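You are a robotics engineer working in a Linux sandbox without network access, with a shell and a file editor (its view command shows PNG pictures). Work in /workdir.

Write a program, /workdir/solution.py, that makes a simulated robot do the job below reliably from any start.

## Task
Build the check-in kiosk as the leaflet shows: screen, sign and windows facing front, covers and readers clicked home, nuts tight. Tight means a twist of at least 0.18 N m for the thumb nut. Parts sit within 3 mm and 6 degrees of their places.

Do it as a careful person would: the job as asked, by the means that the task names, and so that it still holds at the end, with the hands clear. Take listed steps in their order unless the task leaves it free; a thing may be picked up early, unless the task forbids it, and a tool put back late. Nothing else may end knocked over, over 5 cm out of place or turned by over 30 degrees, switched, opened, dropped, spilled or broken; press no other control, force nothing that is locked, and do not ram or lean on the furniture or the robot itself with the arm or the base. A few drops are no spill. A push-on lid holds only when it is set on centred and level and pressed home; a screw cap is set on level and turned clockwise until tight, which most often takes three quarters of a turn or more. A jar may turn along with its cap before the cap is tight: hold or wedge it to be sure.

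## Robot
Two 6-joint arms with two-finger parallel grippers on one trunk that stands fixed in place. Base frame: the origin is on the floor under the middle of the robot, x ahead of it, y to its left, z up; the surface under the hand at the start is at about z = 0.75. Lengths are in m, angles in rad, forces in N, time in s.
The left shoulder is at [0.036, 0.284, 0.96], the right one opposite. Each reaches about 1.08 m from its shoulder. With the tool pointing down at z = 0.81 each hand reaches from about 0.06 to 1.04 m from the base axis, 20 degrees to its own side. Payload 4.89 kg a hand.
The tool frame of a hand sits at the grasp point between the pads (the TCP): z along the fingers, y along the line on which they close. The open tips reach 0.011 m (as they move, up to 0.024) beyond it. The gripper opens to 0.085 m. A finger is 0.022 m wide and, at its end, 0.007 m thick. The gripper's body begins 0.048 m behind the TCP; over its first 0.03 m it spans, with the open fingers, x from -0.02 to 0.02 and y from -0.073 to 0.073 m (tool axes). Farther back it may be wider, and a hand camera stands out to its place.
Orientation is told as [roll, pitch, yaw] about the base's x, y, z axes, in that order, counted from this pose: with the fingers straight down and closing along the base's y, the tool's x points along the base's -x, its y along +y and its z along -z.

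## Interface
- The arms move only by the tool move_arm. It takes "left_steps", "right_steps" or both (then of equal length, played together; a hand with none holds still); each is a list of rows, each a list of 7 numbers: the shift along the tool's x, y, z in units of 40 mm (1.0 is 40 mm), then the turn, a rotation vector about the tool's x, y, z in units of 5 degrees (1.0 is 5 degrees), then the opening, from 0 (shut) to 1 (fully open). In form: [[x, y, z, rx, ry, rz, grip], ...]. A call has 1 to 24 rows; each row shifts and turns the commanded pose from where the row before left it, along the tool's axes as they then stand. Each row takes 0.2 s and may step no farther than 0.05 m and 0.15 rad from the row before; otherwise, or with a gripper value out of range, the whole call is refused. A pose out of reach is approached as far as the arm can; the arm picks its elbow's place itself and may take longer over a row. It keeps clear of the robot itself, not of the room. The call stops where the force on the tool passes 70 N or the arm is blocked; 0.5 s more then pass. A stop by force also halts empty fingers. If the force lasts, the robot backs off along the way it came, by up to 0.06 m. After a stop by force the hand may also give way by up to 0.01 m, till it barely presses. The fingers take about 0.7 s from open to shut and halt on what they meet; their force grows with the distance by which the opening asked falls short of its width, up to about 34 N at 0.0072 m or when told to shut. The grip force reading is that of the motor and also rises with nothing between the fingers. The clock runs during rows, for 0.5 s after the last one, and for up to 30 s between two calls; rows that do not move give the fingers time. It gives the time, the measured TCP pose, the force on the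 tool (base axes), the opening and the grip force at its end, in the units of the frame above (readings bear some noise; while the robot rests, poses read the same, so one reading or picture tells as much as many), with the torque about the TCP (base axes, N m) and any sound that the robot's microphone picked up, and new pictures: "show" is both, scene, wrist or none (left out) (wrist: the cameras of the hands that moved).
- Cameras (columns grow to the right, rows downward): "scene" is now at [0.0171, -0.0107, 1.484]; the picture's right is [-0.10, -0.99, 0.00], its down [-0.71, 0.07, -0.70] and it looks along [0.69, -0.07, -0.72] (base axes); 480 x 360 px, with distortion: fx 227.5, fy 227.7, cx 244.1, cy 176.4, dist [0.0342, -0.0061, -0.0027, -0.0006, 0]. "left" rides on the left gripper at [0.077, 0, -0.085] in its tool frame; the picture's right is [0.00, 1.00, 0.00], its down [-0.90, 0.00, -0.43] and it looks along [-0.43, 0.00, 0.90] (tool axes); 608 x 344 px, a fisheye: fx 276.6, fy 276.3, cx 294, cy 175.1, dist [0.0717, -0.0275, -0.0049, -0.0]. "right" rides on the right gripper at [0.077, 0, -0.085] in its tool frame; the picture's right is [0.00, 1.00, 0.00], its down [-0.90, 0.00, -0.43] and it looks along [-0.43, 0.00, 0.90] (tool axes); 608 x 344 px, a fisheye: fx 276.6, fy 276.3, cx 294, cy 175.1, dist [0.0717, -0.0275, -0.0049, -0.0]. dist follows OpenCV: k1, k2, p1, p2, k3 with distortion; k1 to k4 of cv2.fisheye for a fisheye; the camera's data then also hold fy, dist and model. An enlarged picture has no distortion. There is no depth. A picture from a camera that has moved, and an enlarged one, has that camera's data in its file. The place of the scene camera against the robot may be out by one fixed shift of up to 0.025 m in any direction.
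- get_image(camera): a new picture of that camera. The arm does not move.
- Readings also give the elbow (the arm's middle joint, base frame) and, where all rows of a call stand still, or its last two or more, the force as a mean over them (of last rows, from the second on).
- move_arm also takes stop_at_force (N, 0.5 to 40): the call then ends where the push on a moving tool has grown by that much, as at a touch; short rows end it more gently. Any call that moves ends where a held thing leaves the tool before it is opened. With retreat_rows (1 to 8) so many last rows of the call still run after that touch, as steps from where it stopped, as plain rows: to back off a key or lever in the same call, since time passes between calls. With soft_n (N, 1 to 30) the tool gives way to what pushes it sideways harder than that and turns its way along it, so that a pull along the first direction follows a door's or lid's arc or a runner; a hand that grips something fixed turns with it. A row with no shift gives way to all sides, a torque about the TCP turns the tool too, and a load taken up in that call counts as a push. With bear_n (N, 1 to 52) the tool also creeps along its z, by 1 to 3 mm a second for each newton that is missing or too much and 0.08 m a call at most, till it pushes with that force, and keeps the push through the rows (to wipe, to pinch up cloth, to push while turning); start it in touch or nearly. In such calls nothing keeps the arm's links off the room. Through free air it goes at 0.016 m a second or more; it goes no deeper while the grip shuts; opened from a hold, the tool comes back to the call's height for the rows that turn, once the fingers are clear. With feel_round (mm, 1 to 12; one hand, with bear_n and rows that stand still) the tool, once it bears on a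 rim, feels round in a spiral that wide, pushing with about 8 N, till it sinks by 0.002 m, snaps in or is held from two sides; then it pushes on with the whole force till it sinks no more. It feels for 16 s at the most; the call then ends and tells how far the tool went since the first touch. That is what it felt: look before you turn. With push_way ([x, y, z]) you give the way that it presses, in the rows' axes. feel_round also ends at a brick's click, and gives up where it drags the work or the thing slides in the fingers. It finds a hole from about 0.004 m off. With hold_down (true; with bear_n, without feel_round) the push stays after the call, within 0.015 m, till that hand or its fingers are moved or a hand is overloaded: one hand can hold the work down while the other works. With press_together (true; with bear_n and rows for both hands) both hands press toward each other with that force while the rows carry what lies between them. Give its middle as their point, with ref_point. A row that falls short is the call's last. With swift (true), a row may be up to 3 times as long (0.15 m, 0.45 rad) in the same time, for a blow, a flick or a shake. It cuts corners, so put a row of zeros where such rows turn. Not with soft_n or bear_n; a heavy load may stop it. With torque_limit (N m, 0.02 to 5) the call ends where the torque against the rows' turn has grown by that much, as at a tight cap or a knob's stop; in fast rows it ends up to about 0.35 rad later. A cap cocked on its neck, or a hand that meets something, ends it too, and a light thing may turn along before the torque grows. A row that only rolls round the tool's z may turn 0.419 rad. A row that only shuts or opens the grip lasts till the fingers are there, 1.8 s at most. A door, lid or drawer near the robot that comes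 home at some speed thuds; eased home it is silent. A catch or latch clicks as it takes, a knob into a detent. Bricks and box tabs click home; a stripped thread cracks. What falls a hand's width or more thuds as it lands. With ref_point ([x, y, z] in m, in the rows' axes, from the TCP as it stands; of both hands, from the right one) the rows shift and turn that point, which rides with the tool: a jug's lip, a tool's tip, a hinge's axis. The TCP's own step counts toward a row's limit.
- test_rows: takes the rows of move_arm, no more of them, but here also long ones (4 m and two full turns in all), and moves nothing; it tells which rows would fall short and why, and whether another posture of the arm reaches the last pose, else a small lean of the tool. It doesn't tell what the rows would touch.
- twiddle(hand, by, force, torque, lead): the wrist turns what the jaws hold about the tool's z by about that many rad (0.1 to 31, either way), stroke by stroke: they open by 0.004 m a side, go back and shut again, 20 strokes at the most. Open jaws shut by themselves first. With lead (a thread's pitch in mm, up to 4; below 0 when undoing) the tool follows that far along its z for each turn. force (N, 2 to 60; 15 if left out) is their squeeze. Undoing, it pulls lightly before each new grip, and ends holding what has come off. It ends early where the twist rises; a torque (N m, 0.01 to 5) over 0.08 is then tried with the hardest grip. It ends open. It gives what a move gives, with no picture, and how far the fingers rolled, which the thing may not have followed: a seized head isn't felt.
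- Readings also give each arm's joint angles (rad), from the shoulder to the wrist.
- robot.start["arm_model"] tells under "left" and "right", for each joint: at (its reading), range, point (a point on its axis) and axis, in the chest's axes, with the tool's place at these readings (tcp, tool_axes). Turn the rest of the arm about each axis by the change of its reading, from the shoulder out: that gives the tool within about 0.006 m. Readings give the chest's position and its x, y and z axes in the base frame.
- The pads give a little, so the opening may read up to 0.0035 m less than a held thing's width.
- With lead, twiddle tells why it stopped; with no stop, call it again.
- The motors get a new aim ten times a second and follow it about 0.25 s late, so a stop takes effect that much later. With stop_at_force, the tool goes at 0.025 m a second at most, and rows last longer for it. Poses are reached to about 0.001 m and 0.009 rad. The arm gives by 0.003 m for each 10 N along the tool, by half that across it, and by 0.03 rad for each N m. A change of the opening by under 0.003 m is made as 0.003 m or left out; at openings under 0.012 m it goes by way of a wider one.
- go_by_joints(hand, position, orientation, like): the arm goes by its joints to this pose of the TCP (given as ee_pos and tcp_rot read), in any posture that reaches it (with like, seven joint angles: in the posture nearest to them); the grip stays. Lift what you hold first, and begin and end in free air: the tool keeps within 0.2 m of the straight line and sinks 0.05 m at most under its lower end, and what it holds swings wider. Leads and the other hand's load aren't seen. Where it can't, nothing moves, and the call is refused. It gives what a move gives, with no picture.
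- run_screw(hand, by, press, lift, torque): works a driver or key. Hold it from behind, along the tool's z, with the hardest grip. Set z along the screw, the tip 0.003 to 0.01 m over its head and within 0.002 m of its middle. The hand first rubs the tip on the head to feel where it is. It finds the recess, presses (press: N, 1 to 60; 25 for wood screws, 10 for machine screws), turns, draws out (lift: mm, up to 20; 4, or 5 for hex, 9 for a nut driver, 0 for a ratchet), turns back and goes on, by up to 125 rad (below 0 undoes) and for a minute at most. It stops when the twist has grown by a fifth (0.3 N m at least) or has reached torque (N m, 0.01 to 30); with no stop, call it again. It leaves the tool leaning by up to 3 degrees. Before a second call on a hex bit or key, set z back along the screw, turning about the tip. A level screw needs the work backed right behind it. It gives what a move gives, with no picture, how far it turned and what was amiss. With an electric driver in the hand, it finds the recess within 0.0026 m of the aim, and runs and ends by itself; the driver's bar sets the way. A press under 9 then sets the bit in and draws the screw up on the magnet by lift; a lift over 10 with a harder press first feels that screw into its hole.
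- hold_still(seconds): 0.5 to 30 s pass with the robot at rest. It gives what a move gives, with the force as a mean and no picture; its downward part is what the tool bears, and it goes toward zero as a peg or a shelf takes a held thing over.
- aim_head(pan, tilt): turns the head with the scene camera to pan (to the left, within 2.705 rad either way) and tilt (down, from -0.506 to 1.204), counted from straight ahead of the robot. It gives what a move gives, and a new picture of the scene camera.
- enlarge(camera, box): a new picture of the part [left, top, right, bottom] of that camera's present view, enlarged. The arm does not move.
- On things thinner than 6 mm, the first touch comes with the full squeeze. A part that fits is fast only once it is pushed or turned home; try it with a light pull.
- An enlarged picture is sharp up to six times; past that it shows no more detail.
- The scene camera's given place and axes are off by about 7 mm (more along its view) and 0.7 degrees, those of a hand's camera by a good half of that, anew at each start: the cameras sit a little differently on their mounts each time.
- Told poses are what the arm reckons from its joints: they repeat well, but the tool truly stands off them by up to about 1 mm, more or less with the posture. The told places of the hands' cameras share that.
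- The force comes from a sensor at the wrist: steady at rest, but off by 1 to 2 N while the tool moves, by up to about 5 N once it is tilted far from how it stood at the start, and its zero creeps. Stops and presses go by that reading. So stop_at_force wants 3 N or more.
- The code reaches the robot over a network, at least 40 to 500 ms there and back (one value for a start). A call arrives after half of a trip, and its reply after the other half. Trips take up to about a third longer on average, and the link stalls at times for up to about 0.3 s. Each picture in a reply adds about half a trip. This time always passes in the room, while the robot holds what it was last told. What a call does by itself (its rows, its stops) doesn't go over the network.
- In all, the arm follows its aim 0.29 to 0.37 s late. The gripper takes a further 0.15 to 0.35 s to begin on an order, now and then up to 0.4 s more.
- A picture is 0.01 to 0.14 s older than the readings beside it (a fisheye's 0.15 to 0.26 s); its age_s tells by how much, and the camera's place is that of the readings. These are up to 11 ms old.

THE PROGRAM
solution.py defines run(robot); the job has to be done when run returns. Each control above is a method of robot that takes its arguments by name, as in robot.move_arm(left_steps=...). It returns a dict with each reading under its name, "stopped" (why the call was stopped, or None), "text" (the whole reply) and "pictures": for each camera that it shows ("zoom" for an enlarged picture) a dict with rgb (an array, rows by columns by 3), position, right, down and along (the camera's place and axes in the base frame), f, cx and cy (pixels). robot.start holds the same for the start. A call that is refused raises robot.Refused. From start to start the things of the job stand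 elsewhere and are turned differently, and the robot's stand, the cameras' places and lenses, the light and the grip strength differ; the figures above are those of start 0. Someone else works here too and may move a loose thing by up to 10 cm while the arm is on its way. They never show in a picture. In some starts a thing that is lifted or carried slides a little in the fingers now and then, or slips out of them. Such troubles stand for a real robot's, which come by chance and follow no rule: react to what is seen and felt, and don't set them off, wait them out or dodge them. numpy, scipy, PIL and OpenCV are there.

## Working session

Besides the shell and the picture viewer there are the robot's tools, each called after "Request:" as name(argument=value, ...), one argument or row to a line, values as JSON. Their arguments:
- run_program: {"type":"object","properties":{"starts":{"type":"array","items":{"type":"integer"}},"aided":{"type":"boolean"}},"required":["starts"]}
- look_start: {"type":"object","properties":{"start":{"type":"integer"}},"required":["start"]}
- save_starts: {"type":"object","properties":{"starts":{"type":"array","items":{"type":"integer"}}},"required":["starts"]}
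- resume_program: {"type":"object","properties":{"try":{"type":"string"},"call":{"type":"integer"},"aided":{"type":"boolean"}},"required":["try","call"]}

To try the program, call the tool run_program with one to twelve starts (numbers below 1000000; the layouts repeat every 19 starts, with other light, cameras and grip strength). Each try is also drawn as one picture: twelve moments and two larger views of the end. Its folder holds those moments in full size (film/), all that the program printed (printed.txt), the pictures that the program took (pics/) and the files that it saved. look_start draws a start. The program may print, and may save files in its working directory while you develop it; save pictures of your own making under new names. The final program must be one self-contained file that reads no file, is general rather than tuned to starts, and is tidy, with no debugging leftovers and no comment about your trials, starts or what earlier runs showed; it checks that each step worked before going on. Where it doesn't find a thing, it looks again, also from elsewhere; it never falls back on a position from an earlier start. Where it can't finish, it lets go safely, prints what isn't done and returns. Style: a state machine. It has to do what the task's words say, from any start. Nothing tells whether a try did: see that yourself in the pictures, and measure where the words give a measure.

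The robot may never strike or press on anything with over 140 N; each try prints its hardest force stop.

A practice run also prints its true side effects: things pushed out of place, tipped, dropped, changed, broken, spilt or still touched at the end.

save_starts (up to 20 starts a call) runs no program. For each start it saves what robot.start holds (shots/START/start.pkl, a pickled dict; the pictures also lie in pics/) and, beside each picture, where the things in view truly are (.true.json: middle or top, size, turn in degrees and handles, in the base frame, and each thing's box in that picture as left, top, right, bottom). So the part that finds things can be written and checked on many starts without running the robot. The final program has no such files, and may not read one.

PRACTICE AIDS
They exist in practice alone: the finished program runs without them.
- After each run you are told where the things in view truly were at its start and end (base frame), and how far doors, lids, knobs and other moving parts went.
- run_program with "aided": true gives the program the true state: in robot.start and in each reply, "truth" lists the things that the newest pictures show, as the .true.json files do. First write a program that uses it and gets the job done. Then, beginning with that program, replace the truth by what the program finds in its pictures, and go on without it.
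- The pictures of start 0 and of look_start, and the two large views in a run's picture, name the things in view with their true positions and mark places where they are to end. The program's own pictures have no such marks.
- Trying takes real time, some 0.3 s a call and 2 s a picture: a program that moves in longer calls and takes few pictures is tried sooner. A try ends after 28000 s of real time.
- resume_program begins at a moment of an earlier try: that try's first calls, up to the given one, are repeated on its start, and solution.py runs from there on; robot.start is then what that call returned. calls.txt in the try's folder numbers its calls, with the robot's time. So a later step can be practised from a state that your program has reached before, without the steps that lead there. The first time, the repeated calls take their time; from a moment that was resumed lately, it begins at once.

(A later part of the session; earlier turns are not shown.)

```bash
cd /workdir; cat src/c_vision.py
```

```text
# ---------------------------------------------------------------- edge fitting

CAMERA = pose([0.077, 0, -0.085], np.array([[0, -0.9018, -0.4322], [1, 0, 0], [0, -0.4322, 0.9018]]))
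FAINT = 0.04
PRINTED = 0.17


def sample(image, u, v):
    return cv2.remap(image, u.astype(np.float32), v.astype(np.float32), cv2.INTER_LINEAR,
                     borderMode=cv2.BORDER_REPLICATE)


def line_map(image, faint):
    """Each pixel's edge as a vector at twice its angle, at most 1 long."""
    gx, gy = (cv2.Sobel(image, -1, dx, 1 - dx, scale=0.25) for dx in (1, 0))
    xx, yy, xy = (cv2.transform(a * b, np.ones((1, 3))) for a, b in ((gx, gx), (gy, gy), (gx, gy)))
    return cv2.merge([yy - xx, -2 * xy]) / (xx + yy + faint ** 2)[..., None]


class Camera:
    """A hand camera's place on the tool, and how the base plate's colour looks to it."""

    def __init__(self):
        self.mount = CAMERA.copy()
        self.plate = np.log([150.0, 150.0, 150.0])


class View:
    """An enlarged picture, with where it was taken from and what stood in front of it."""

    def __init__(self, picture, tool, camera, fingers):
        self.rgb = np.ascontiguousarray(picture["rgb"], np.uint8)
        self.f, self.centre = picture["f"], np.array([picture["cx"], picture["cy"]]) - 0.5
        self.tool, self.camera, self.fingers = tool, camera, fingers
        self.size = np.array(self.rgb.shape[1::-1])
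        self._soft = {}
        self.clear = np.ones(self.rgb.shape[:2], np.uint8)
        for corners in fingers.corners().reshape(-1, 8, 3):
            pixels, depth = self.project(corners)
            if depth.min() > 0.01:
                cv2.fillConvexPoly(self.clear, cv2.convexHull(pixels.astype(np.int32)), 0)

    @property
    def pose(self):
        return self.tool @ self.camera.mount

    def soft(self, blur):
        """The picture's logarithm, blurred by about so many pixels."""
        level = int(np.clip(np.round(np.log2(max(blur, 0.1) / 0.8)), 0, 3))
        if level not in self._soft:
            image = np.log(self.rgb.astype(np.float32) + 30)
            self._soft[level] = cv2.GaussianBlur(image, (0, 0), 0.8 * 2 ** level)
        return self._soft[level]

    def shrink(self):
        """Frees the memory that the blurred pictures take."""
        self._soft.clear()

    def project(self, points):
        T = self.pose
        local = (points - T[:3, 3]) @ T[:3, :3]
        depth = np.maximum(local[..., 2], 1e-3)
        return self.f * local[..., :2] / depth[..., None] + self.centre, depth

    def shows(self, points, others=None):
        pixels, _ = self.project(points)
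        seen = ((pixels > 4) & (pixels < self.size - 5)).all(1)
        blockers = self.fingers if others is None else self.fingers + others
        if len(blockers) and seen.any():
            seen[seen] = ~blockers.hide(points[seen], self.pose[:3, 3]).any(1)
        return seen

    def colours(self, points):
        pixels, _ = self.project(points)
        return sample(self.soft(0.8), pixels[:, :1], pixels[:, 1:])[:, 0]

    def trace(self, points, along, reach):
        """Looks across each model edge for the picture's edge.

        Gives the edge's normal in the picture, the found edge's place along that normal, and
        its strength from 0 to 1.
        """
        pixels, depth = self.project(points)
        way = unit(self.project(points + along * MM)[0] - pixels)
        normal = way[:, ::-1] * (1, -1)
        step = max(reach * self.f / np.median(depth) / 9, 0.6)
        ticks = np.arange(-11, 12)
        stretch = max(step, min(3.0, 0.6 * MM * self.f / np.median(depth)), 1.2)
        grid = (pixels[:, None, None] + normal[:, None, None] * (ticks * step)[:, None, None]
                + way[:, None, None] * (np.arange(-2, 3) * stretch)[:, None])
        grid = grid.reshape(len(points), -1, 2)
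        patch = sample(self.soft(0.8 * step), grid[..., 0], grid[..., 1]).reshape(-1, len(ticks), 5, 3)
        slope = patch[:, 2:] - patch[:, :-2]
        mean = slope.mean(2)
        slant = norm(slope[:, :, 3:].mean(2) - slope[:, :, :2].mean(2), axis=2)
        rise = norm(mean, axis=2)
        peak = (rise[:, 1:-1] >= rise[:, :-2]) & (rise[:, 1:-1] > rise[:, 2:])
        clean = np.maximum(rise - 0.5 * slant, 0)[:, 1:-1] ** 2
        strength = peak * clean / (clean + FAINT ** 2)
        nearness = np.exp(-0.5 * (ticks[2:-2] / 6.0) ** 2)
        best = (strength * (0.15 + rise[:, 1:-1]) ** 0.5 * nearness).argmax(1)
        rows = np.arange(len(points))
        a, b, c = (rise[rows, best + k] for k in range(3))
        offset = ticks[2:-2][best] + np.clip(0.5 * (a - c) / np.minimum(a - 2 * b + c, -1e-9), -1, 1)
        return normal, (normal * pixels).sum(1) + offset * step, strength[rows, best]

    def misses(self, points, normal, found):
        """How far, in metres, the found edges lie off the points, and which way that is."""
        pixels, depth = self.project(points)
        flat = (pixels - self.centre) / self.f
        way = np.c_[normal, -(normal * flat).sum(1)] @ self.pose[:3, :3].T
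        return (found - (normal * pixels).sum(1)) * depth / self.f, way


def match(shape, T, view, reach, others=None):
    """The shape's edges at pose T paired with the edges of one view."""
    points, along, index = shape.outline(apply(inv(T), view.pose[:3, 3]))
    seen = view.shows(apply(T, points), others)
    if seen.sum() < 3:
        return None
    points, along = points[seen], along[seen]
    return (points, *view.trace(apply(T, points), along @ T[:3, :3].T, reach), index[seen])


def matches(shape, T, views, reach, others=None):
    pairs = ((view, match(shape, T, view, reach, others)) for view in views)
    return [(view, *pair) for view, pair in pairs if pair is not None]


def support(shape, T, views, others):
    """How well the views bear out each visible piece of the shape's edges, and which piece that is."""
    hits, pieces = [np.zeros(0)], [np.zeros(0, int)]
    for view, points, normal, found, strength, index in matches(shape, T, views, 1.2 * MM, others):
        points = apply(T, points)
        slack = 0.4 * MM + 0.7 * view.project(points)[1] / view.f
        hits.append(strength * np.exp(-0.5 * (view.misses(points, normal, found)[0] / slack) ** 2))
        pieces.append(index)
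    return np.concatenate(hits), np.concatenate(pieces)


def agreement(shape, T, views, others=None):
    """The share of the shape's visible edges that the views bear out, and how many are visible."""
    hits, _ = support(shape, T, views, others)
    return hits.sum() / (len(hits) + 5), len(hits)


def around(T, middle, axes, spans, steps):
    """Poses near T: shifted along two axes and turned about a third (mm and degrees)."""
    ticks = [np.arange(-(span // step), span // step + 1) * step for span, step in zip(spans, steps)]
    shifts = (ticks[0][:, None, None] * axes[0] + ticks[1][:, None] * axes[1]).reshape(-1, 3) * MM
    poses = np.array([pose(middle) @ turned(axes[2], turn) @ pose(-middle) @ T for turn in ticks[2]])
    poses = np.repeat(poses[:, None], len(shifts), 1)
    poses[..., :3, 3] += shifts
    return poses.reshape(-1, 4, 4)


def hunt(shape, poses, views, blur, others=None):
    """The one of these poses whose edges the views, blurred by so many mm, bear out best."""
    T, votes = poses[len(poses) // 2], np.zeros(len(poses))
    for view in views:
        points, along, _ = shape.outline(apply(inv(T), view.pose[:3, 3]))
        seen = np.flatnonzero(view.shows(apply(T, points), others))
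        if len(seen) < 3:
            continue
        seen = seen[::len(seen) // 150 + 1]
        ends = np.r_[points[seen], points[seen] + along[seen] * MM]
        sigma = max(blur * MM * view.f / np.median(view.project(apply(T, ends))[1]), 0.8)
        edges = line_map(cv2.GaussianBlur(view.soft(0.8), (0, 0), sigma), FAINT / sigma) * view.clear[..., None]
        for batch in np.array_split(np.arange(len(poses)), len(poses) // 2000 + 1):
            points = ends @ poses[batch, :3, :3].transpose(0, 2, 1) + poses[batch, None, :3, 3]
            pixels, ahead = np.split(view.project(points)[0], 2, 1)
            u, v = np.moveaxis(unit(ahead - pixels), 2, 0)
            lines = sample(edges, pixels[..., 0], pixels[..., 1])
            votes[batch] += (lines[..., 0] * (u * u - v * v) + lines[..., 1] * 2 * u * v).sum(1)
    return poses[votes.argmax()]


def belief(spread, axes=np.eye(3)):
    """The weight of knowing a pose within so many mm along, and degrees about, the axes."""
    frame = np.kron(np.eye(2), axes)
    return frame @ np.diag(np.multiply(spread, [MM] * 3 + [np.pi / 180] * 3) ** -2.0) @ frame.T


FREE = belief((20, 20, 20, 20, 20, 20))
LEVEL = belief((20, 20, 20, 0.05, 0.05, 20))
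ON_TOP = belief((20, 20, 0.05, 0.02, 0.02, 20))


def solve(shape, T, pairs, reach, first, weight, camera=None):
    """Moves T, and the camera on its mount if one is given, to close the gaps between paired edges."""
    for _ in range(3):
        middle = apply(T, shape.mid)
        drift = np.r_[middle - apply(first, shape.mid), rotvec(T[:3, :3] @ first[:3, :3].T)]
        H, g = np.eye(12) * 1e4, np.r_[-weight @ drift, np.zeros(6)]
        H[:6, :6] = weight
        for view, points, normal, found, strength, _ in pairs:
            points, eye = apply(T, points), view.pose
            miss, way = view.misses(points, normal, found)
            J = np.c_[way, np.cross(points - middle, way), np.zeros((len(way), 6))]
            if camera is not None:
                J[:, 6:] = -np.c_[way @ eye[:3, :3], np.cross(points - eye[:3, 3], way) @ eye[:3, :3]]
            noise = 0.1 * MM + 0.3 * norm(middle - eye[:3, 3]) / view.f
            trust = strength / (1 + (miss / (0.3 * reach)) ** 2) ** 2 * shape.spacing / 15 / noise ** 2
            H += J.T @ (J * trust[:, None])
            g += J.T @ (trust * miss)
        step = np.linalg.solve(H, g)
        T = pose(middle + step[:3], rot(step[3:6])) @ pose(-middle) @ T
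        if camera is not None:
            camera.mount = camera.mount @ pose(step[6:9], rot(step[9:]))
    return T


def fit(shape, T, views, reaches, others=None, weight=FREE, first=None, camera=None):
    """The pose near T that lays the shape's edges on those found within each reach (mm) in turn."""
    first = T if first is None else first
    for reach in np.multiply(reaches, MM):
        T = solve(shape, T, matches(shape, T, views, reach, others), reach, first, weight, camera)
    return T


def calibrate(camera, views, T):
    """Finds how a camera truly sits on its hand from views of the base; gives the base's pose."""
    shape, pairs = BASE.shape, []
    for view in views:
        ray = unit(T[:3, 3] - view.pose[:3, 3])
        poses = [around(shifted(T, ray * far * MM), T[:3, 3], (X, Y, Z), (22, 22, 2), (2, 2, 1))
                 for far in (-16, -8, 0, 8, 16)]
        seen = hunt(shape, np.concatenate(poses), [view], 0.8)
        pairs += matches(shape, fit(shape, seen, [view], (3, 2, 2, 1.5)), [view], 1.5 * MM)
    for reach in (0.1, 0.02, 0.005):
        T = solve(shape, T, pairs, reach, T, LEVEL, camera)
    T = fit(shape, T, views, (2, 1.5, 1, 1), weight=LEVEL, camera=camera)
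    plate = apply(T, np.mgrid[-60:61:10, -35:36:10, 14:15].reshape(3, -1).T * MM)
    camera.plate = np.median(np.concatenate([view.colours(plate) for view in views]), 0)
    return T


def tint(logs):
    """Red over green, blue over green, and brightness."""
    return np.stack([logs[..., 0] - logs[..., 1], logs[..., 2] - logs[..., 1], logs.mean(-1)], -1)


def top_tint(kind, T, views, others):
    """The colour of the side that is uppermost."""
    solid = kind.body.at(T)
    up = np.abs(solid.axes[0, 2]).argmax()
    grid = np.insert(np.mgrid[-0.7:0.7:5j, -0.7:0.7:5j].reshape(2, -1).T, up, np.sign(solid.axes[0, 2, up]), 1)
    points = solid.mid + (grid * solid.half) @ solid.axes[0].T
    seen = [(view, points[view.shows(points, others)]) for view in views]
    colours = [view.colours(points) - view.camera.plate for view, points in seen if len(points)]
    return np.median(tint(np.concatenate(colours)), 0) if colours else kind.colour[0]


def print_contrast(kind, T, views, others):
    """How much the place where the print should be stands out from its surround; None if unseen."""
    middle, normal, wide, high = kind.face
    grid = np.mgrid[-0.5:0.5:11j, -0.5:0.5:11j].reshape(2, -1).T
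    rim = grid[np.abs(grid).max(1) == 0.5]
    flat = np.r_[grid * (wide - 2, high - 2), rim * (wide + 4, high + 4)]
    points = apply(T, (middle + flat @ [X, np.cross(normal, X)]) * MM)
    values, weights = [], []
    for view in views:
        square_on = unit(view.pose[:3, 3] - points.mean(0)) @ T[:3, :3] @ normal
        if square_on > 0.3 and view.shows(points, others).mean() > 0.9:
            inside, outside = np.split(view.colours(points), [len(grid)])
            values.append(norm(inside.mean(0) - np.median(outside, 0)))
            weights.append(square_on ** 2)
    return np.average(values, weights=weights) if values else None


# ---------------------------------------------------------------- searching the table

class Relief:
    """The edges and colours that several views agree on, level by level above the table.

    What the known solids take up or hide is left out.
    """

    CELL, STEP, WAYS, MARGIN = 2 * MM, 3 * MM, 12, 0.25

    def __init__(self, views, low, high, known=Boxes()):
        self.views, self.low, self.known = views, np.array(low), known.corners().reshape(-1, 8, 3)
        self.cells = np.ceil((np.array(high) - low) / self.CELL).astype(int)
        self.pad = round(self.MARGIN / self.CELL)
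        self.levels = {}

    def level(self, k):
        if k not in self.levels:
            total = np.zeros((*self.cells[::-1], 6), np.float32)
            for view in self.views:
                self._lay(view, TABLE + k * self.STEP, total)
            lines = [np.round(127 * total[..., i] / (total[..., 5] + 0.3)).astype(np.int8) for i in (0, 1)]
            self.levels[k] = lines, tint(total[..., 2:5] / (total[..., 5:] + 0.001)).astype(np.float16)
        return self.levels[k]

    def edges(self, k, way):
        """How strong, from 0 to 7, the edges are that run one way at one level, padded and in one row."""
        (a, b), turn = self.level(k)[0], way * 2 * np.pi / self.WAYS
        strength = cv2.addWeighted(a, np.cos(turn) / 16, b, np.sin(turn) / 16, 0)
        return np.pad(np.clip(strength, 0, 7).view(np.uint8), self.pad).ravel()

    def _lay(self, view, height, total):
        eye, fine = view.pose, self.CELL / 2
        corners = np.array([(0, 0), (1, 0), (0, 1), (1, 1)]) * view.size
        rays = np.c_[(corners - view.centre) / view.f, np.ones(4)] @ eye[:3, :3].T
        ground = eye[:2, 3] + rays[:, :2] * (eye[2, 3] - height) / np.maximum(-rays[:, 2:], 0.2)
        first = np.clip((ground.min(0) - self.low) // self.CELL, 0, self.cells).astype(int)
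        last = np.clip((ground.max(0) - self.low) // self.CELL, 0, self.cells).astype(int)
        if (last - first).min() < 2 or eye[2, 3] < height + 0.08:
            return
        origin = np.r_[self.low + first * self.CELL - fine / 2, height]
        lens = np.array([[view.f, 0, view.centre[0]], [0, view.f, view.centre[1]], [0, 0, 1]])
        plane = lens @ eye[:3, :3].T @ np.c_[X * fine, Y * fine, origin - eye[:3, 3]]
        size, flags = tuple(last - first), cv2.INTER_LINEAR | cv2.WARP_INVERSE_MAP
        flat = cv2.warpPerspective(view.soft(0.8), plane, tuple(2 * (last - first)), flags=flags,
                                   borderMode=cv2.BORDER_REPLICATE)
        lines = line_map(flat, 1.5 * FAINT)
        lines, flat = (cv2.resize(v, size, interpolation=cv2.INTER_AREA) for v in (lines, flat))
        clear = cv2.warpPerspective(view.clear, plane @ np.diag([2, 2, 1]), size, flags=flags)
        above = self.known[self.known[..., 2].max(1) > height - self.STEP] - eye[:3, 3]
        drop = eye[2, 3] - height
        shadows = eye[:2, 3] + above[..., :2] * drop / np.clip(-above[..., 2:], 0.03, drop)
        for corners in np.round((shadows - self.low) / self.CELL - first).astype(np.int32):
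            hull = cv2.convexHull(corners)
            cv2.polylines(cv2.fillConvexPoly(clear, hull, 0), [hull], True, 0, 2)
        layer = np.dstack([lines, flat - view.camera.plate.astype(np.float32), np.ones_like(clear)])
        total[first[1]:last[1], first[0]:last[0]] += layer * clear[..., None]

    def search(self, kind, poses, count, yaws=None):
        """The likeliest places for a thing that rests in one of these poses, turned any way."""
        shape, wide = kind.shape, self.cells[0] + 2 * self.pad
        length, edges = self.cells[1] * wide, functools.lru_cache(100)(self.edges)
        best = np.zeros(self.cells[::-1], np.float32)
        which = np.zeros((*self.cells[::-1], 2), np.int16)
        for n, T in enumerate(poses):
            points, along, _ = shape.outline(apply(inv(T), 3 * Z))
            points, along = apply(T, points), along @ T[:3, :3].T
            chosen = np.flatnonzero(np.abs(along[:, 2]) < 0.6)
            chosen = chosen[np.linspace(0, len(chosen) - 1, 36).round().astype(int)]
            points, along = points[chosen], along[chosen]
            levels = np.round((points[:, 2] - TABLE) / self.STEP).astype(int)
            spins = sum(np.allclose(S[:3, :3] @ T[2, :3], T[2, :3]) for S in kind.same)
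            step = np.degrees(3 * MM / norm(points[:, :2], axis=1).max())
            top, top_yaw = np.zeros(length, np.uint8), np.zeros(length, np.int16)
            for yaw in yaws or range(0, 360 // spins, max(round(step), 1)):
                cells = np.round(apply(turned(Z, yaw), points)[:, :2] / self.CELL).astype(int)
                starts = (cells[:, 1] + self.pad) * wide + cells[:, 0]
                ways = (np.arctan2(along[:, 1], along[:, 0]) + np.radians(yaw)) / np.pi * self.WAYS
                votes = np.zeros(length, np.uint8)
                for k, way, start in zip(levels, ways.round().astype(int) % self.WAYS, starts):
                    votes += edges(k, way)[start:start + length]
                np.putmask(top_yaw, votes > top, yaw)
                np.maximum(top, votes, out=top)
            top, top_yaw = (v.reshape(-1, wide)[:, self.pad:-self.pad] for v in (top, top_yaw))
            patch = int(np.clip(0.7 * np.ptp(points[:, :2], axis=0).min() / self.CELL, 2, 12))
            tints = self.level(np.sort(levels)[18])[1].astype(np.float32)
            score = top * (0.4 + 0.6 * cv2.blur(kind.likeness(tints), (patch, patch)))
            better = score > best
            best[better], which[better, 0], which[better, 1] = score[better], n, top_yaw[better]
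        found = []
        for _ in range(count):
            row, column = np.unravel_index(best.argmax(), best.shape)
            n, yaw = which[row, column]
            place = self.low + np.array([column, row]) * self.CELL
            found.append((best[row, column], shifted(turned(Z, yaw) @ poses[n], np.r_[place, 0])))
            cv2.circle(best, (int(column), int(row)), 7, 0, -1)
        return found


def likelihood(kind, T, views, others):
    """How well edges and colour bear out a thing at this pose, from 0 to 1.

    Any long edge passes for the side of a long thing, so its ends have to show as well.
    """
    hits, pieces = support(kind.shape, T, views, others)
    ends = hits[np.abs(kind.shape.samples[pieces, 3 + kind.shape.size.argmax()]) < 0.7]
    share = hits.sum() / (len(hits) + 5)
    share = min(share, 0.4 * share + ends.sum() / (len(ends) + 1))
    return share * (0.4 + 0.6 * kind.likeness(top_tint(kind, T, views, others)))


def facing(kind, T, views, others):
    """The likeliest of the poses that look like T, and whether the print was plainly seen."""
    options = []
    for turn in kind.alike:
        guess = fit(kind.shape, T @ turn, views, (2, 1.5, 1.2), others)
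        contrast = kind.face and print_contrast(kind, guess, views, others)
        printed = 0 if contrast is None else np.interp(contrast - PRINTED, (-0.1, 0.15, 1), (-0.2, 0.3, 0.6))
        options.append((*agreement(kind.shape, guess, views, others), printed, guess))
    edges = np.mean([option[1] for option in options]) + 1

    def merit(option):
        share, count, printed, guess = option
        sunk = np.interp(-kind.shape.solids.at(guess).clearance(others), (2 * MM, 4 * MM), (0, 0.1))
        return (share - 0.35) * count / edges + printed + 0.015 * guess[2, 2] - sunk

    _, _, printed, T = max(options, key=merit)
    return T, printed > 0.15


def examine(kind, T, views, others):
    """Fits a thing near T whichever way it faces; gives how well it is borne out, and its pose."""
    shape = kind.shape
    views = [view for view in views if view.shows(apply(T, shape.mid[None]))[0] or shape.size.max() > 0.1]
    T = facing(kind, fit(shape, T, views, (5, 4, 3, 2, 1.5), others), views, others)[0]
    return likelihood(kind, T, views, others), T


def levelled(shape, T):
    """The pose turned about the shape's middle until the nearest side is level."""
    up = np.abs(T[2, :3]).argmax()
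    axes = rot(swing(T[:3, up] * np.sign(T[2, up]), Z)) @ T[:3, :3]
    return pose(apply(T, shape.mid) - axes @ shape.mid, axes)


def settle(kind, T, views, others):
    """Fits a thing closely: level if that is borne out about as well as any tilt."""
    shape = kind.shape
    middle, flat = apply(T, shape.mid), levelled(shape, T)
    level = [shifted(kind.resting(flat[:3, :3], TABLE + height), middle * (1, 1, 0)) for height in (0, BOARD)] + [flat]
    fits = []
    for reaches in ((2, 1.5, 1, 1), (5, 3, 2, 1.5, 1)):
        for guess in level:
            if abs(apply(guess, shape.mid)[2] - middle[2]) < 7 * MM:
                fits.append((0.05, fit(shape, guess, views, reaches, others, LEVEL)))
        fits.append((0, fit(shape, T, views, reaches, others)))
    return max(fits, key=lambda entry: entry[0] + agreement(shape, entry[1], views, others)[0])[1]


def locate(kind, T, views, others):
    """The pose of a thing that was at T or near it: it may have shifted, turned or come to lean since."""
    shape, best = kind.shape, settle(kind, T, views, others)
    score = likelihood(kind, best, views, others) + 0.1

    def keep(found):
        return max((score, best), (likelihood(kind, found, views, others), found), key=lambda entry: entry[0])

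    def best_round(axes, spans, turn):
        poses = around(best, apply(best, shape.mid), axes, spans, (2.5, 2.5, turn))
        return settle(kind, examine(kind, hunt(shape, poses, views, 1.2, others), views, others)[1], views, others)

    spans = np.where(shape.size > 0.08, 35, 17.5)
    for order in ([0, 1, 2], [1, 2, 0], [2, 0, 1]):
        if score < 0.85:
            turn = min(np.degrees(5 * MM / norm(shape.size[order[:2]])), 5.5)
            score, best = keep(best_round(best[:3, :3].T[order], (*spans[order[:2]], 8 * turn), turn))
    if score < 0.72:
        score, best = keep(best_round((X, Y, Z), (22.5, 22.5, 180), 4))
    levers = norm(shape.size * (1 - np.eye(3)), axis=1) / 2
    for shift, turn in np.random.default_rng(0).normal(0, 3.5 * MM, (60, 2, 3)) if 0.25 < score < 0.72 else ():
        guess = best @ pose(shape.mid + shift, rot(turn / levers)) @ pose(-shape.mid)
        score, best = keep(fit(shape, guess, views, (4, 3, 2, 1.5, 1), others))
    return best


def slide(shape, T, tool, views, others):
    """The pose of a part that was at T between the pads, and may have slid or swung there since."""
    axes = tool[:3, :3]
    x, y, z = axes.T
    turn = min(np.degrees(3 * MM / norm(shape.size)), 2.5)
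    poses = around(T, apply(tool, 0.01 * Z), (x, z, y), (12, 18, 11 * turn), (1.2, 1.2, turn))
    firm, loose = belief((0.5, 0.7, 0.5, 0.3, 0.5, 0.4), axes), belief((5, 0.7, 5, 0.3, 8, 0.4), axes)
    guesses = (T, firm), (T, loose), (hunt(shape, poses, views, 0.5, others), loose)
    fits = [fit(shape, guess, views, (2, 1.5, 1, 1), others, weight) for guess, weight in guesses]
    doubt = 0.08 if len(views) > 1 else 0.15
    return max(fits, key=lambda found: agreement(shape, found, views, others)[0]
               - doubt * min(shape.travel(T, found) / 0.006, 1))
```

```bash
cd /workdir; cat src/a_geom.py; cat src/e_bench.py
```

```text
"""Builds the check-in kiosk from its leaflet.

The parts are found and followed by fitting their edge models to enlarged hand-camera
pictures. A planner picks a grasp that is free at both ends of each move, and lays a part
down in between where it has to be turned over. A state machine takes each part through
look, grasp, carry, fit and check.
"""
import collections
import enum
import functools
import itertools

import cv2
import numpy as np
from scipy.spatial.transform import Rotation

# ---------------------------------------------------------------- geometry

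X, Y, Z = np.eye(3)
MM = 1e-3
TABLE = 0.75
BOARD = 0.009
FINGERS_DOWN = np.diag([-1.0, 1.0, -1.0])
inv = np.linalg.inv
norm = np.linalg.norm


def rot(vector):
    return Rotation.from_rotvec(vector).as_matrix()


def rotvec(matrix):
    return Rotation.from_matrix(matrix).as_rotvec()


def unit(v):
    v = np.asarray(v, float)
    return v / np.maximum(norm(v, axis=-1, keepdims=True), 1e-12)


def pose(place=(0, 0, 0), axes=np.eye(3)):
    T = np.eye(4)
    T[:3, :3], T[:3, 3] = axes, place
    return T


def turned(axis, degrees):
    return pose(axes=rot(axis * np.radians(degrees)))


def shifted(T, by):
    return pose(T[:3, 3] + by, T[:3, :3])


def apply(T, points):
    return np.asarray(points, float) @ T[:3, :3].T + T[:3, 3]


def heading(T):
    return np.arctan2(T[1, 0], T[0, 0])


def angle(a, b):
    return np.arctan2(norm(np.cross(a, b)), a @ b)


def swing(a, b):
    """Rotation vector of the shortest turn from direction a to direction b."""
    return unit(np.cross(a, b)) * angle(a, b)


def gap(A, B):
    """Distance and angle between two poses."""
    return norm(A[:3, 3] - B[:3, 3]), norm(rotvec(A[:3, :3].T @ B[:3, :3]))


class Boxes:
    """A set of oriented boxes."""

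    def __init__(self, mid=(), half=(), axes=None):
        self.mid = np.reshape(mid, (-1, 3)).astype(float)
        self.half = np.reshape(half, (-1, 3)).astype(float)
        self.axes = np.tile(np.eye(3), (len(self.mid), 1, 1)) if axes is None else axes

    def __len__(self):
        return len(self.mid)

    def __getitem__(self, which):
        return Boxes(self.mid[which], self.half[which], self.axes[which].reshape(-1, 3, 3))

    def __add__(self, other):
        return Boxes(np.r_[self.mid, other.mid], np.r_[self.half, other.half],
                     np.r_[self.axes, other.axes])

    def at(self, T):
        return Boxes(apply(T, self.mid), self.half, T[:3, :3] @ self.axes)

    def grown(self, by):
        return Boxes(self.mid, self.half + by, self.axes)

    def corners(self):
        signs = np.array(list(itertools.product((-1, 1), repeat=3)))
        reach = np.einsum("bij,bcj->bci", self.axes, self.half[:, None] * signs)
        return (self.mid[:, None] + reach).reshape(-1, 3)

    def above(self, height):
        """Those that reach higher than this."""
        return self[self.corners()[:, 2].reshape(-1, 8).max(1) > height]

    def depth(self, points):
        """How far each point lies inside each box (below zero: outside)."""
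        local = np.einsum("bji,pbj->pbi", self.axes, points[:, None] - self.mid)
        return (self.half - np.abs(local)).min(2)

    def hide(self, points, eye):
        """For each point and box, whether the box lies between the point and the eye."""
        start = np.einsum("bji,bj->bi", self.axes, eye - self.mid)
        ray = ((points - eye) @ self.axes).transpose(1, 0, 2)
        ray[np.abs(ray) < 1e-9] = 1e-9
        half = self.half - 0.4 * MM
        a, b = (-half - start) / ray, (half - start) / ray
        enter, leave = np.minimum(a, b).max(2), np.maximum(a, b).min(2)
        return (enter < leave) & (enter < 1) & (leave > 0)

    def clearance(self, other, far=0.03):
        """Smallest gap to the other boxes by separating axes (below zero: they overlap)."""
        apart = other.mid[None] - self.mid[:, None]
        span, other_span = (np.einsum("bij,bj->bi", np.abs(s.axes), s.half) for s in (self, other))
        i, j = np.nonzero((np.abs(apart) - span[:, None] - other_span).max(2) < far)
        if not len(i):
            return far
        A, B = self.axes[i].transpose(0, 2, 1), other.axes[j].transpose(0, 2, 1)
        ways = np.concatenate([A, B, np.cross(A[:, :, None], B[:, None]).reshape(-1, 9, 3)], 1)
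        length = norm(ways, axis=2)
        gaps = (np.abs(ways @ apart[i, j][..., None])
                - np.abs(ways @ self.axes[i]) @ self.half[i][..., None]
                - np.abs(ways @ other.axes[j]) @ other.half[j][..., None])[..., 0]
        gaps = np.where(length > 0.01, gaps / np.maximum(length, 0.01), -1.0)
        return min(far, gaps.max(1).min())


class Shape:
    """A thing's solids and the edges that a camera sees of it, written in millimetres.

    Each edge sample holds the centre of its rounding, its direction, the normals of the two
    faces that meet there, the rounding's radius and the solid that it belongs to.
    """

    def __init__(self, spacing=4.0):
        self.spacing = spacing
        self.solids = Boxes()
        self.samples = np.zeros((0, 14))

    def _add(self, centre, along, first, second, radius):
        centre = np.atleast_2d(centre)
        columns = [np.broadcast_to(v, centre.shape) for v in (centre * MM, along, first, second)]
        extra = np.ones((len(centre), 1)) * np.c_[radius * MM, 0 * radius + len(self.solids) - 1]
        self.samples = np.r_[self.samples, np.hstack(columns + [extra])]

    def _spread(self, length):
        count = max(2, round(length / self.spacing))
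        return ((np.arange(count) + 0.5) / count - 0.5)[:, None] * (length - min(2, length / 3))

    def _solid(self, wide, deep, z, at):
        half = np.array([wide, deep, z[1] - z[0]]) / 2
        mid = np.array([*at, (z[0] + z[1]) / 2])
        self.solids += Boxes(mid * MM, half * MM)
        return mid, half

    def block(self, wide, deep, z, at=(0, 0), bevel=0.6):
        mid, half = self._solid(wide, deep, z, at)
        for k, a, b in itertools.product(range(3), (-1, 1), (-1, 1)):
            first, second = a * np.eye(3)[k - 1], b * np.eye(3)[k - 2]
            centre = mid + (first + second) * (half - bevel)
            along = np.eye(3)[k]
            self._add(centre + self._spread(2 * half[k]) * along, along, first, second, bevel)
        return self

    def rod(self, across, z, at=(0, 0), bevel=0.0, taper=0.0):
        mid, half = self._solid(across, across, z, at)
        heights = self._spread(2 * half[2])
        radii = across / 2 - 0.3 * np.maximum(taper - half[2] - heights[:, 0], 0)
        for way, radius in ((Z, across / 2), (-Z, across / 2 - 0.3 * taper)):
            self._add(mid + heights * Z, way, 0 * Z, 0 * Z, radii)
            out = self._spokes(2 * radius)
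            centre = mid + way * (half[2] - bevel) + out * (radius - bevel)
            self._add(centre, np.cross(Z, out), way, out, bevel)
        return self

    def _spokes(self, across):
        count = max(12, round(np.pi * across / self.spacing))
        turn = np.arange(count) * 2 * np.pi / count
        return np.c_[np.cos(turn), np.sin(turn), 0 * turn]

    def square(self, wide, deep, at, facing=Z):
        """A window, or the rim of a hole, on the last solid."""
        across = np.cross(facing, X)
        for way, other, length, width in ((X, across, wide, deep), (across, X, deep, wide)):
            for side in (-0.5, 0.5):
                centre = at + side * width * other + self._spread(length) * way
                self._add(centre, way, facing, facing, 0)
        return self

    def circle(self, across, at, facing=Z):
        out = self._spokes(across)
        self._add(at + out * across / 2, np.cross(Z, out), facing, facing, 0)
        return self

    def join(self, other, T):
        """Takes in another shape at that pose."""
        samples = other.samples[::max(round(self.spacing / other.spacing), 1)].copy()
        samples[:, :12] = (samples[:, :12].reshape(-1, 3) @ T[:3, :3].T).reshape(-1, 12)
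        samples[:, :3] += T[:3, 3]
        samples[:, 13] += len(self.solids)
        self.samples = np.r_[self.samples, samples]
        self.solids += other.solids.at(T)
        return self

    def done(self):
        """Drops the edges that are buried in, or flush with, another solid."""
        centre, _, first, second, radius, owner = self._columns()
        others = np.arange(len(self.solids)) != owner[:, None]
        corner = centre + (first + second) * radius[:, None]
        covered = [((self.solids.depth(corner + (a * first + b * second) * 0.1 * MM) > 0)
                    & others).any(1) for a, b in ((1, 1), (1, -1), (-1, 1))]
        free = (covered[0] == (covered[1] | covered[2])) & ~(covered[1] & covered[2])
        self.samples = self.samples[free]
        corners = self.solids.corners()
        self.low, self.high = corners.min(0), corners.max(0)
        self.mid, self.size = (self.low + self.high) / 2, self.high - self.low
        return self

    def travel(self, A, B):
        """How far its corners move, at the most, from one pose to another."""
        corners = self.solids.corners()
        return norm(apply(A, corners) - apply(B, corners), axis=1).max()

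    def _columns(self):
        s = self.samples
        return s[:, 0:3], s[:, 3:6], s[:, 6:9], s[:, 9:12], s[:, 12], s[:, 13].astype(int)

    def outline(self, eye):
        """Points and directions of the edges seen from the eye, all in the thing's own frame."""
        centre, along, first, second, radius, owner = self._columns()
        view = unit(eye - centre)
        a, b = (first * view).sum(1), (second * view).sum(1)
        bulge = first + second
        side = unit(np.cross(along, view))
        side[(side * bulge).sum(1) < 0] *= -1
        points = centre + radius[:, None] * np.where(((a > 0) & (b > 0))[:, None], unit(bulge), side)
        seen = ((np.maximum(a, b) > 0.2) | ~bulge.any(1)) & (np.abs((along * view).sum(1)) < 0.96)
        index = np.flatnonzero(seen)
        if len(self.solids) > 1:
            probe = points[index] + bulge[index] * radius[index, None] * 0.4
            hidden = self.solids.hide(probe, eye)
            hidden[np.arange(len(index)), owner[index]] = False
            index = index[~hidden.any(1)]
        return points[index], along[index], index


# ---------------------------------------------------------------- what stands on the table

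WORK_AREA = (0.3, -0.8), (1.12, 0.7)
TABLE_TOP = Boxes((0.9, 0, TABLE - 0.2), (0.7, 1.0, 0.2))
GLIMPSED, SEEN, WELL_SEEN = 0.33, 0.42, 0.6
BURIED = 0.13


class Thing:
    """A part or a board.

    fumbles: the tool poses that failed to grip it. jams: the ways in which it could not be pushed.
    felt: whether the pads have told on which side it lies.
    """

    def __init__(self, kind, T):
        self.kind, self.pose = kind, T
        self.fumbles, self.jams, self.felt = [], [], False

    @property
    def radius(self):
        """How much a picture of it has to take in."""
        return norm(self.kind.shape.size) / 2 + 0.025

    @property
    def boxes(self):
        return self.kind.shape.solids.at(self.pose)

    @property
    def middle(self):
        return apply(self.pose, self.kind.shape.mid)


class Bench:
    """The base with what is fitted to it, the loose parts, their boards and the leaflet."""

    def __init__(self):
        self.base = None
        self.fitted = []
        self.kiosk = BASE.shape
        self.loose = []
        self.boards = []
        self.safe_ground = None
        self.leaflet = Boxes()

    def add_fitted(self, place):
        self.fitted.append(place)
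        self.kiosk = Shape(BASE.shape.spacing).join(BASE.shape, np.eye(4))
        for fitted in self.fitted:
            self.kiosk.join(fitted.kind.shape, fitted.pose)
        self.kiosk.done()

    def obstacles(self, without=None, scenery=True, kiosk=True):
        """All that is known to stand about; the scenery is the boards with their racks, and the leaflet."""
        boxes = TABLE_TOP + (self.leaflet if scenery else Boxes())
        if kiosk and self.base is not None:
            boxes += self.kiosk.solids.at(self.base)
        for thing in self.loose + self.boards * scenery:
            if thing is not without:
                boxes += thing.boxes
        return boxes

    def mark_ground(self):
        """Takes the ground between the things, as they stand now, for table."""
        corners = self.obstacles()[len(TABLE_TOP + self.leaflet):].corners()
        self.safe_ground = cv2.convexHull(corners[:, :2].astype(np.float32))

    def inland(self, point):
        """How far inside of that ground a point lies."""
        return cv2.pointPolygonTest(self.safe_ground, (float(point[0]), float(point[1])), True)

    def missing(self, kind):
        wanted = sum(place.kind is kind for place in LEAFLET_STEPS if place not in self.fitted)
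        return wanted - sum(thing.kind is kind for thing in self.loose)

    def spot(self, kind, groups, relief, count, tries, before=()):
        """Up to so many new things of a kind, from the likeliest places that nothing known takes up.

        What earlier views, from before the thing went astray, bear out as well counts for little.
        """
        known, found = self.obstacles(), []
        taken = self.obstacles(scenery=False)
        for poses in groups:
            free = (T for _, T in relief.search(kind, poses, 300) if kind.shape.solids.at(T).clearance(taken) > -0.012)
            found += [examine(kind, T, relief.views, known) for T in itertools.islice(free, tries)]
        found = [(score - 0.7 * likelihood(kind, T, before, known), T) for score, T in found if score > GLIMPSED]
        things = []
        for novelty, T in sorted(found, key=lambda entry: -entry[0]):
            thing = Thing(kind, T)
            if novelty > 0.6 * GLIMPSED and len(things) < count and kind.buried(T, taken) < BURIED:
                things.append(thing)
                taken += thing.boxes
        return things

    def neighbours(self, thing):
        return [other for other in self.loose if other is not thing and other.boxes.clearance(thing.boxes) < 0.025]

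    def refit(self, thing, views):
        """Follows a part that may have been jostled, if the views show it well."""
        others = self.obstacles(thing)
        T = locate(thing.kind, thing.pose, views, others)
        if likelihood(thing.kind, T, views, others) > WELL_SEEN and gap(T, thing.pose)[1] < 0.8:
            thing.pose = T

    def spot_parts(self, relief):
        """Adds the parts that are still wanted but not known."""
        for kind in LOOSE_KINDS:
            if self.missing(kind) > 0:
                any_side = kind in (PACK, BLOCK, HOLDER, ORANGE_READER, ROLL)
                self.loose += self.spot(kind, [kind.stances(any_side)], relief, self.missing(kind), 12)

    def spot_leaflet(self, views):
        """Finds the leaflet, which leans back somewhere behind the base."""
        shape, stance = LEAFLET.shape, LEAFLET.resting(rot(X * np.radians(-30)), TABLE + 4 * MM)
        relief = Relief(views, (self.base[0, 3] + 0.1, WORK_AREA[0][1]), np.add(WORK_AREA[1], (0.1, 0)))
        poses = [fit(shape, T, views, (12, 8, 5, 3), weight=ON_TOP)
                 for _, T in relief.search(LEAFLET, [stance], 16, range(-130, -50))]
        best = max(poses, key=lambda T: agreement(shape, T, views)[0])
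        self.leaflet = shape.solids.at(best).grown((0.03, 0.01, 0.01))

    def spot_boards(self, relief):
        """Follows each board from a part that stands in one of its racks, or else looks for the board itself."""
        for kind, racked, at in BOARDS:
            poses = [pose((*thing.pose[:2, 3], TABLE), rot(Z * heading(thing.pose)) @ turn) @ pose(np.multiply(at, -MM))
                     for thing in self.loose if thing.kind is racked and abs(thing.pose[2, 2]) > 0.95 for turn in HALF_TURN]
            if not poses:
                poses = [T for _, T in relief.search(kind, [kind.resting(np.eye(3))], 16)
                         if all(gap(T, board.pose)[0] > kind.shape.size[0] for board in self.boards)]
            others = self.obstacles()
            poses = [fit(kind.shape, T, relief.views, (6, 4, 3, 2), others, ON_TOP) for T in poses]
            poses.sort(key=lambda T: -agreement(kind.shape, T, relief.views, others)[0])
            self.boards += [Thing(kind, T) for T in poses[:1]]
```

```bash
cd /workdir; cat src/d_arm.py; du -sh runs/* | sort -h | tail -3; du -sh runs/038_start39/*
```

```text
# ---------------------------------------------------------------- the arms

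FULL_OPEN = 0.085
UPPER_ARM, FOREARM, WRIST_SIDE, WRIST_LINK, HAND = 0.425, 0.392, 0.134, 0.1, 0.242
ROLL_LIMIT = 2.98


def tip_reach(width):
    """How far the fingertips stand beyond the TCP at this opening."""
    return np.sqrt(0.0575 ** 2 - (width / 2 - 0.0055) ** 2) - 0.033


def finger_boxes(width):
    half, tip = width / 2, tip_reach(width)
    rows = [((0, half + 0.004, tip - 0.0055), (0.011, 0.004, 0.0055)),
            ((0, half + 0.0075, tip - 0.0245), (0.011, 0.0075, 0.0135)),
            ((0, half + 0.016, tip - 0.052), (0.019, 0.016, 0.014)),
            ((0, 0.033 + half / 8, -0.07), (0.02, 0.033 + half / 8, 0.026))]
    mids = np.array([m for m, _ in rows])
    return Boxes(np.r_[mids, mids * (1, -1, 1)], [h for _, h in rows] * 2)


def bar(start, end, radius, side):
    along = unit(end - start)
    side = unit(side - along * (side @ along))
    return Boxes((start + end) / 2, (radius, radius, norm(end - start) / 2),
                 np.c_[side, np.cross(along, side), along][None])


HAND_BOXES = (Boxes([(0, 0, -0.17), (-0.04, 0, -0.1)], [(0.04, 0.04, 0.08), (0.014, 0.02, 0.025)])
              + Boxes((0, 0, -0.015), (0.016, 0.016, 0.016)).at(CAMERA)
              + bar(np.array([0.03, 0, -0.12]), np.array([0.08, 0, -0.1]), 0.008, Y))


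def hand_boxes(width):
    return finger_boxes(width) + HAND_BOXES


class Arm:
    """One arm: its kinematics, its latest readings and its camera."""

    def __init__(self, robot, side):
        self.robot, self.side = robot, side
        self.mirror = np.array([1.0, 1.0 if side == "right" else -1.0, 1.0])
        first_joint = robot.start["arm_model"][side]["point"][0]
        self.shoulder = np.add(robot.start["chest position"], first_joint)
        self.lens = robot.start["pictures"][side]
        self.camera = Camera()
        self.parked = pose(np.array([0.36, -0.56, 1.12]) * self.mirror, FINGERS_DOWN)
        self.grip = 1.0
        self.heard = ""
        self.other = None
        self.read(robot.start)

    def read(self, reply):
        turn = Rotation.from_euler("xyz", reply[self.side + "_tcp_rot"]).as_matrix()
        self.tool = pose(reply[self.side + "_ee_pos"], turn @ FINGERS_DOWN)
        self.force = np.array(reply.get(self.side + "_mean force", reply[self.side + "_ft_force"]))
        self.width = reply[self.side + "_grip_width"]

    def joints(self, T):
        """The elbow-up posture for a tool pose, or None where there is none."""
        x, z = T[:3, 0] * self.mirror, T[:3, 2] * self.mirror
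        wrist = (T[:3, 3] - self.shoulder) * self.mirror - HAND * z
        out = np.hypot(wrist[0], wrist[1])
        if out < 0.25:
            return None
        pan = np.arctan2(wrist[1], wrist[0]) - np.arcsin(WRIST_SIDE / out)
        ahead, side = np.array([np.cos(pan), np.sin(pan), 0]), np.array([-np.sin(pan), np.cos(pan), 0])
        link = unit(np.cross(z, side))
        end = wrist - WRIST_LINK * link - WRIST_SIDE * side
        stretch = norm(end)
        if not 0.25 < stretch < UPPER_ARM + FOREARM - 0.006 or abs(z @ side) > 0.93:
            return None
        bend = np.arccos((UPPER_ARM ** 2 + stretch ** 2 - FOREARM ** 2) / (2 * UPPER_ARM * stretch))
        rise = np.arctan2(end[2], end @ ahead) + bend
        elbow = UPPER_ARM * (np.cos(rise) * ahead + np.sin(rise) * Z)
        roll = np.arctan2(-x @ np.cross(z, link), -x @ link) * self.mirror[1]
        points = np.array([elbow, end, wrist]) * self.mirror + self.shoulder
        return dict(roll=roll, stretch=stretch, points=points, side=side * self.mirror,
                    link=link * self.mirror)

    def reaches(self, T, slack=0.0):
        joints = self.joints(T)
        return joints is not None and abs(joints["roll"]) < ROLL_LIMIT + slack

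    def link_boxes(self, T):
        joints = self.joints(T)
        if joints is None:
            return Boxes()
        (elbow, end, wrist), side, link = joints["points"], joints["side"], joints["link"]
        return (bar(self.shoulder + 0.138 * side, elbow + 0.138 * side, 0.06, side)
                + bar(elbow - 0.06 * side, elbow + 0.2 * side, 0.06, Z)
                + bar(elbow, end, 0.048, side)
                + bar(end - 0.06 * side, end + 0.1 * side, 0.042, link)
                + bar(wrist - 0.16 * link, wrist, 0.042, side)
                + bar(wrist - 0.06 * T[:3, 2], wrist + 0.05 * T[:3, 2], 0.042, link))

    def body(self, T=None, width=None):
        T = self.tool if T is None else T
        return hand_boxes(self.width if width is None else width).at(T) + self.link_boxes(T)

    def line(self, A, B, step=0.045):
        """Poses from A to B, rolling the way round that the wrist's range allows."""
        lean = swing(A[:3, 2], B[:3, 2])
        twist = rotvec((rot(lean) @ A[:3, :3]).T @ B[:3, :3])[2]
        first, last = self.joints(A), self.joints(B)
        if first and last:
            twist += 2 * np.pi * np.round((last["roll"] - first["roll"] - twist) / (2 * np.pi))
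        way = B[:3, 3] - A[:3, 3]
        count = int(np.ceil(max(norm(way) / step, np.hypot(norm(lean), twist) / 0.135, 1)))
        return [pose(A[:3, 3] + way * s, rot(lean * s) @ A[:3, :3] @ rot(Z * twist * s))
                for s in np.arange(1, count + 1) / count]

    def call(self, name, **arguments):
        reply = getattr(self.robot, name)(**arguments)
        self.read(reply)
        self.other.read(reply)
        self.heard += reply.get("heard") or ""
        return reply

    def play(self, path, **options):
        """Runs through the poses, from where the tool now is; ends early at a stop."""
        rows = []
        for A, B in zip([self.tool] + path, path):
            step = inv(A) @ B
            row = [*step[:3, 3] / 0.04, *np.degrees(rotvec(step[:3, :3])) / 5, self.grip]
            rows.append([round(float(v), 5) for v in row])
        for start in range(0, len(rows), 24):
            reply = self.call("move_arm", **{self.side + "_steps": rows[start:start + 24]}, **options)
            if reply["stopped"]:
                break
        return reply

    def go(self, *poses, step=0.045, rest=2, **options):
        path = []
        for A, B in zip((self.tool,) + poses, poses):
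            path += [A] * bool(path) + self.line(A, B, step)
        return self.play(path + [path[-1]] * rest, **options)

    def open(self, width):
        """Sets the opening, unless it is so already."""
        grip = float(np.clip(width / FULL_OPEN, 0, 1))
        if grip != self.grip:
            self.grip = grip
            self.play([self.tool] * 3)

    def aim(self, target, distance, yaw, lean, above=0.15):
        """The tool pose whose camera sees the target along a ray leaning from straight down."""
        ray = CAMERA[:3, :3] @ (0, -np.sin(above), np.cos(above))
        axes = rot(Z * yaw) @ FINGERS_DOWN @ rot(Y * (np.arctan2(-ray[0], ray[2]) - lean))
        return pose(target - axes @ (ray * distance + CAMERA[:3, 3]), axes)

    def look(self, target, radius):
        """An enlarged picture of the ball round the target."""
        local = apply(inv(self.tool @ self.camera.mount), target)
        off = angle(local, Z)
        bent = off * (1 + sum(k * off ** (2 * i + 2) for i, k in enumerate(self.lens["dist"][:4])))
        middle = np.array([self.lens["cx"], self.lens["cy"]]) + self.lens["f"] * bent * unit(local[:2])
        size = np.array(self.lens["rgb"].shape[1::-1])
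        middle = np.clip(middle, 30, size - 30)
        half = np.minimum(max(self.lens["f"] * np.arctan(radius / norm(local)), 40),
                          np.minimum(middle, size - middle))
        box = [int(v) for v in (*(middle - half), *(middle + half))]
        picture = self.robot.enlarge(camera=self.side, box=box)["pictures"]["zoom"]
        fingers = finger_boxes(self.width).grown(0.002).at(self.tool)
        return View(picture, self.tool, self.camera, fingers + self.other.body())
1.4G	runs/037_start21
1.4G	runs/038_start41
1.5G	runs/037_start50
16K	runs/038_start39/calls.txt
2.4M	runs/038_start39/film
1.3M	runs/038_start39/film.png
12K	runs/038_start39/log.txt
102M	runs/038_start39/pics
4.0K	runs/038_start39/printed.txt
124K	runs/038_start39/solution.py
451M	runs/038_start39/st
376K	runs/038_start39/texts.txt
103M	runs/038_start39/vw
```

```bash
cd /workdir; ls runs | cut -c1-3 | uniq -c | awk '$1>1' | tr '\n' ' '; tail -qn1 runs/038_*/printed.txt runs/037_*/printed.txt
```

```text
      2 006      12 008       4 019      10 021       6 022       6 026       6 032       6 033       6 037       6 038       6 049 END t=1367 real=1691 cpu=755
END t=4739 real=2908 cpu=347
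END t=673 real=915 cpu=327
END t=1058 real=1916 cpu=1082
END t=2523 real=1810 cpu=379
END t=2231 real=1620 cpu=328
END t=2397 real=1795 cpu=424
END t=1924 real=1358 cpu=255
END t=2082 real=1368 cpu=250
END t=1120 real=1832 cpu=1039
END t=3176 real=3067 cpu=1479
END t=2424 real=1611 cpu=332
```

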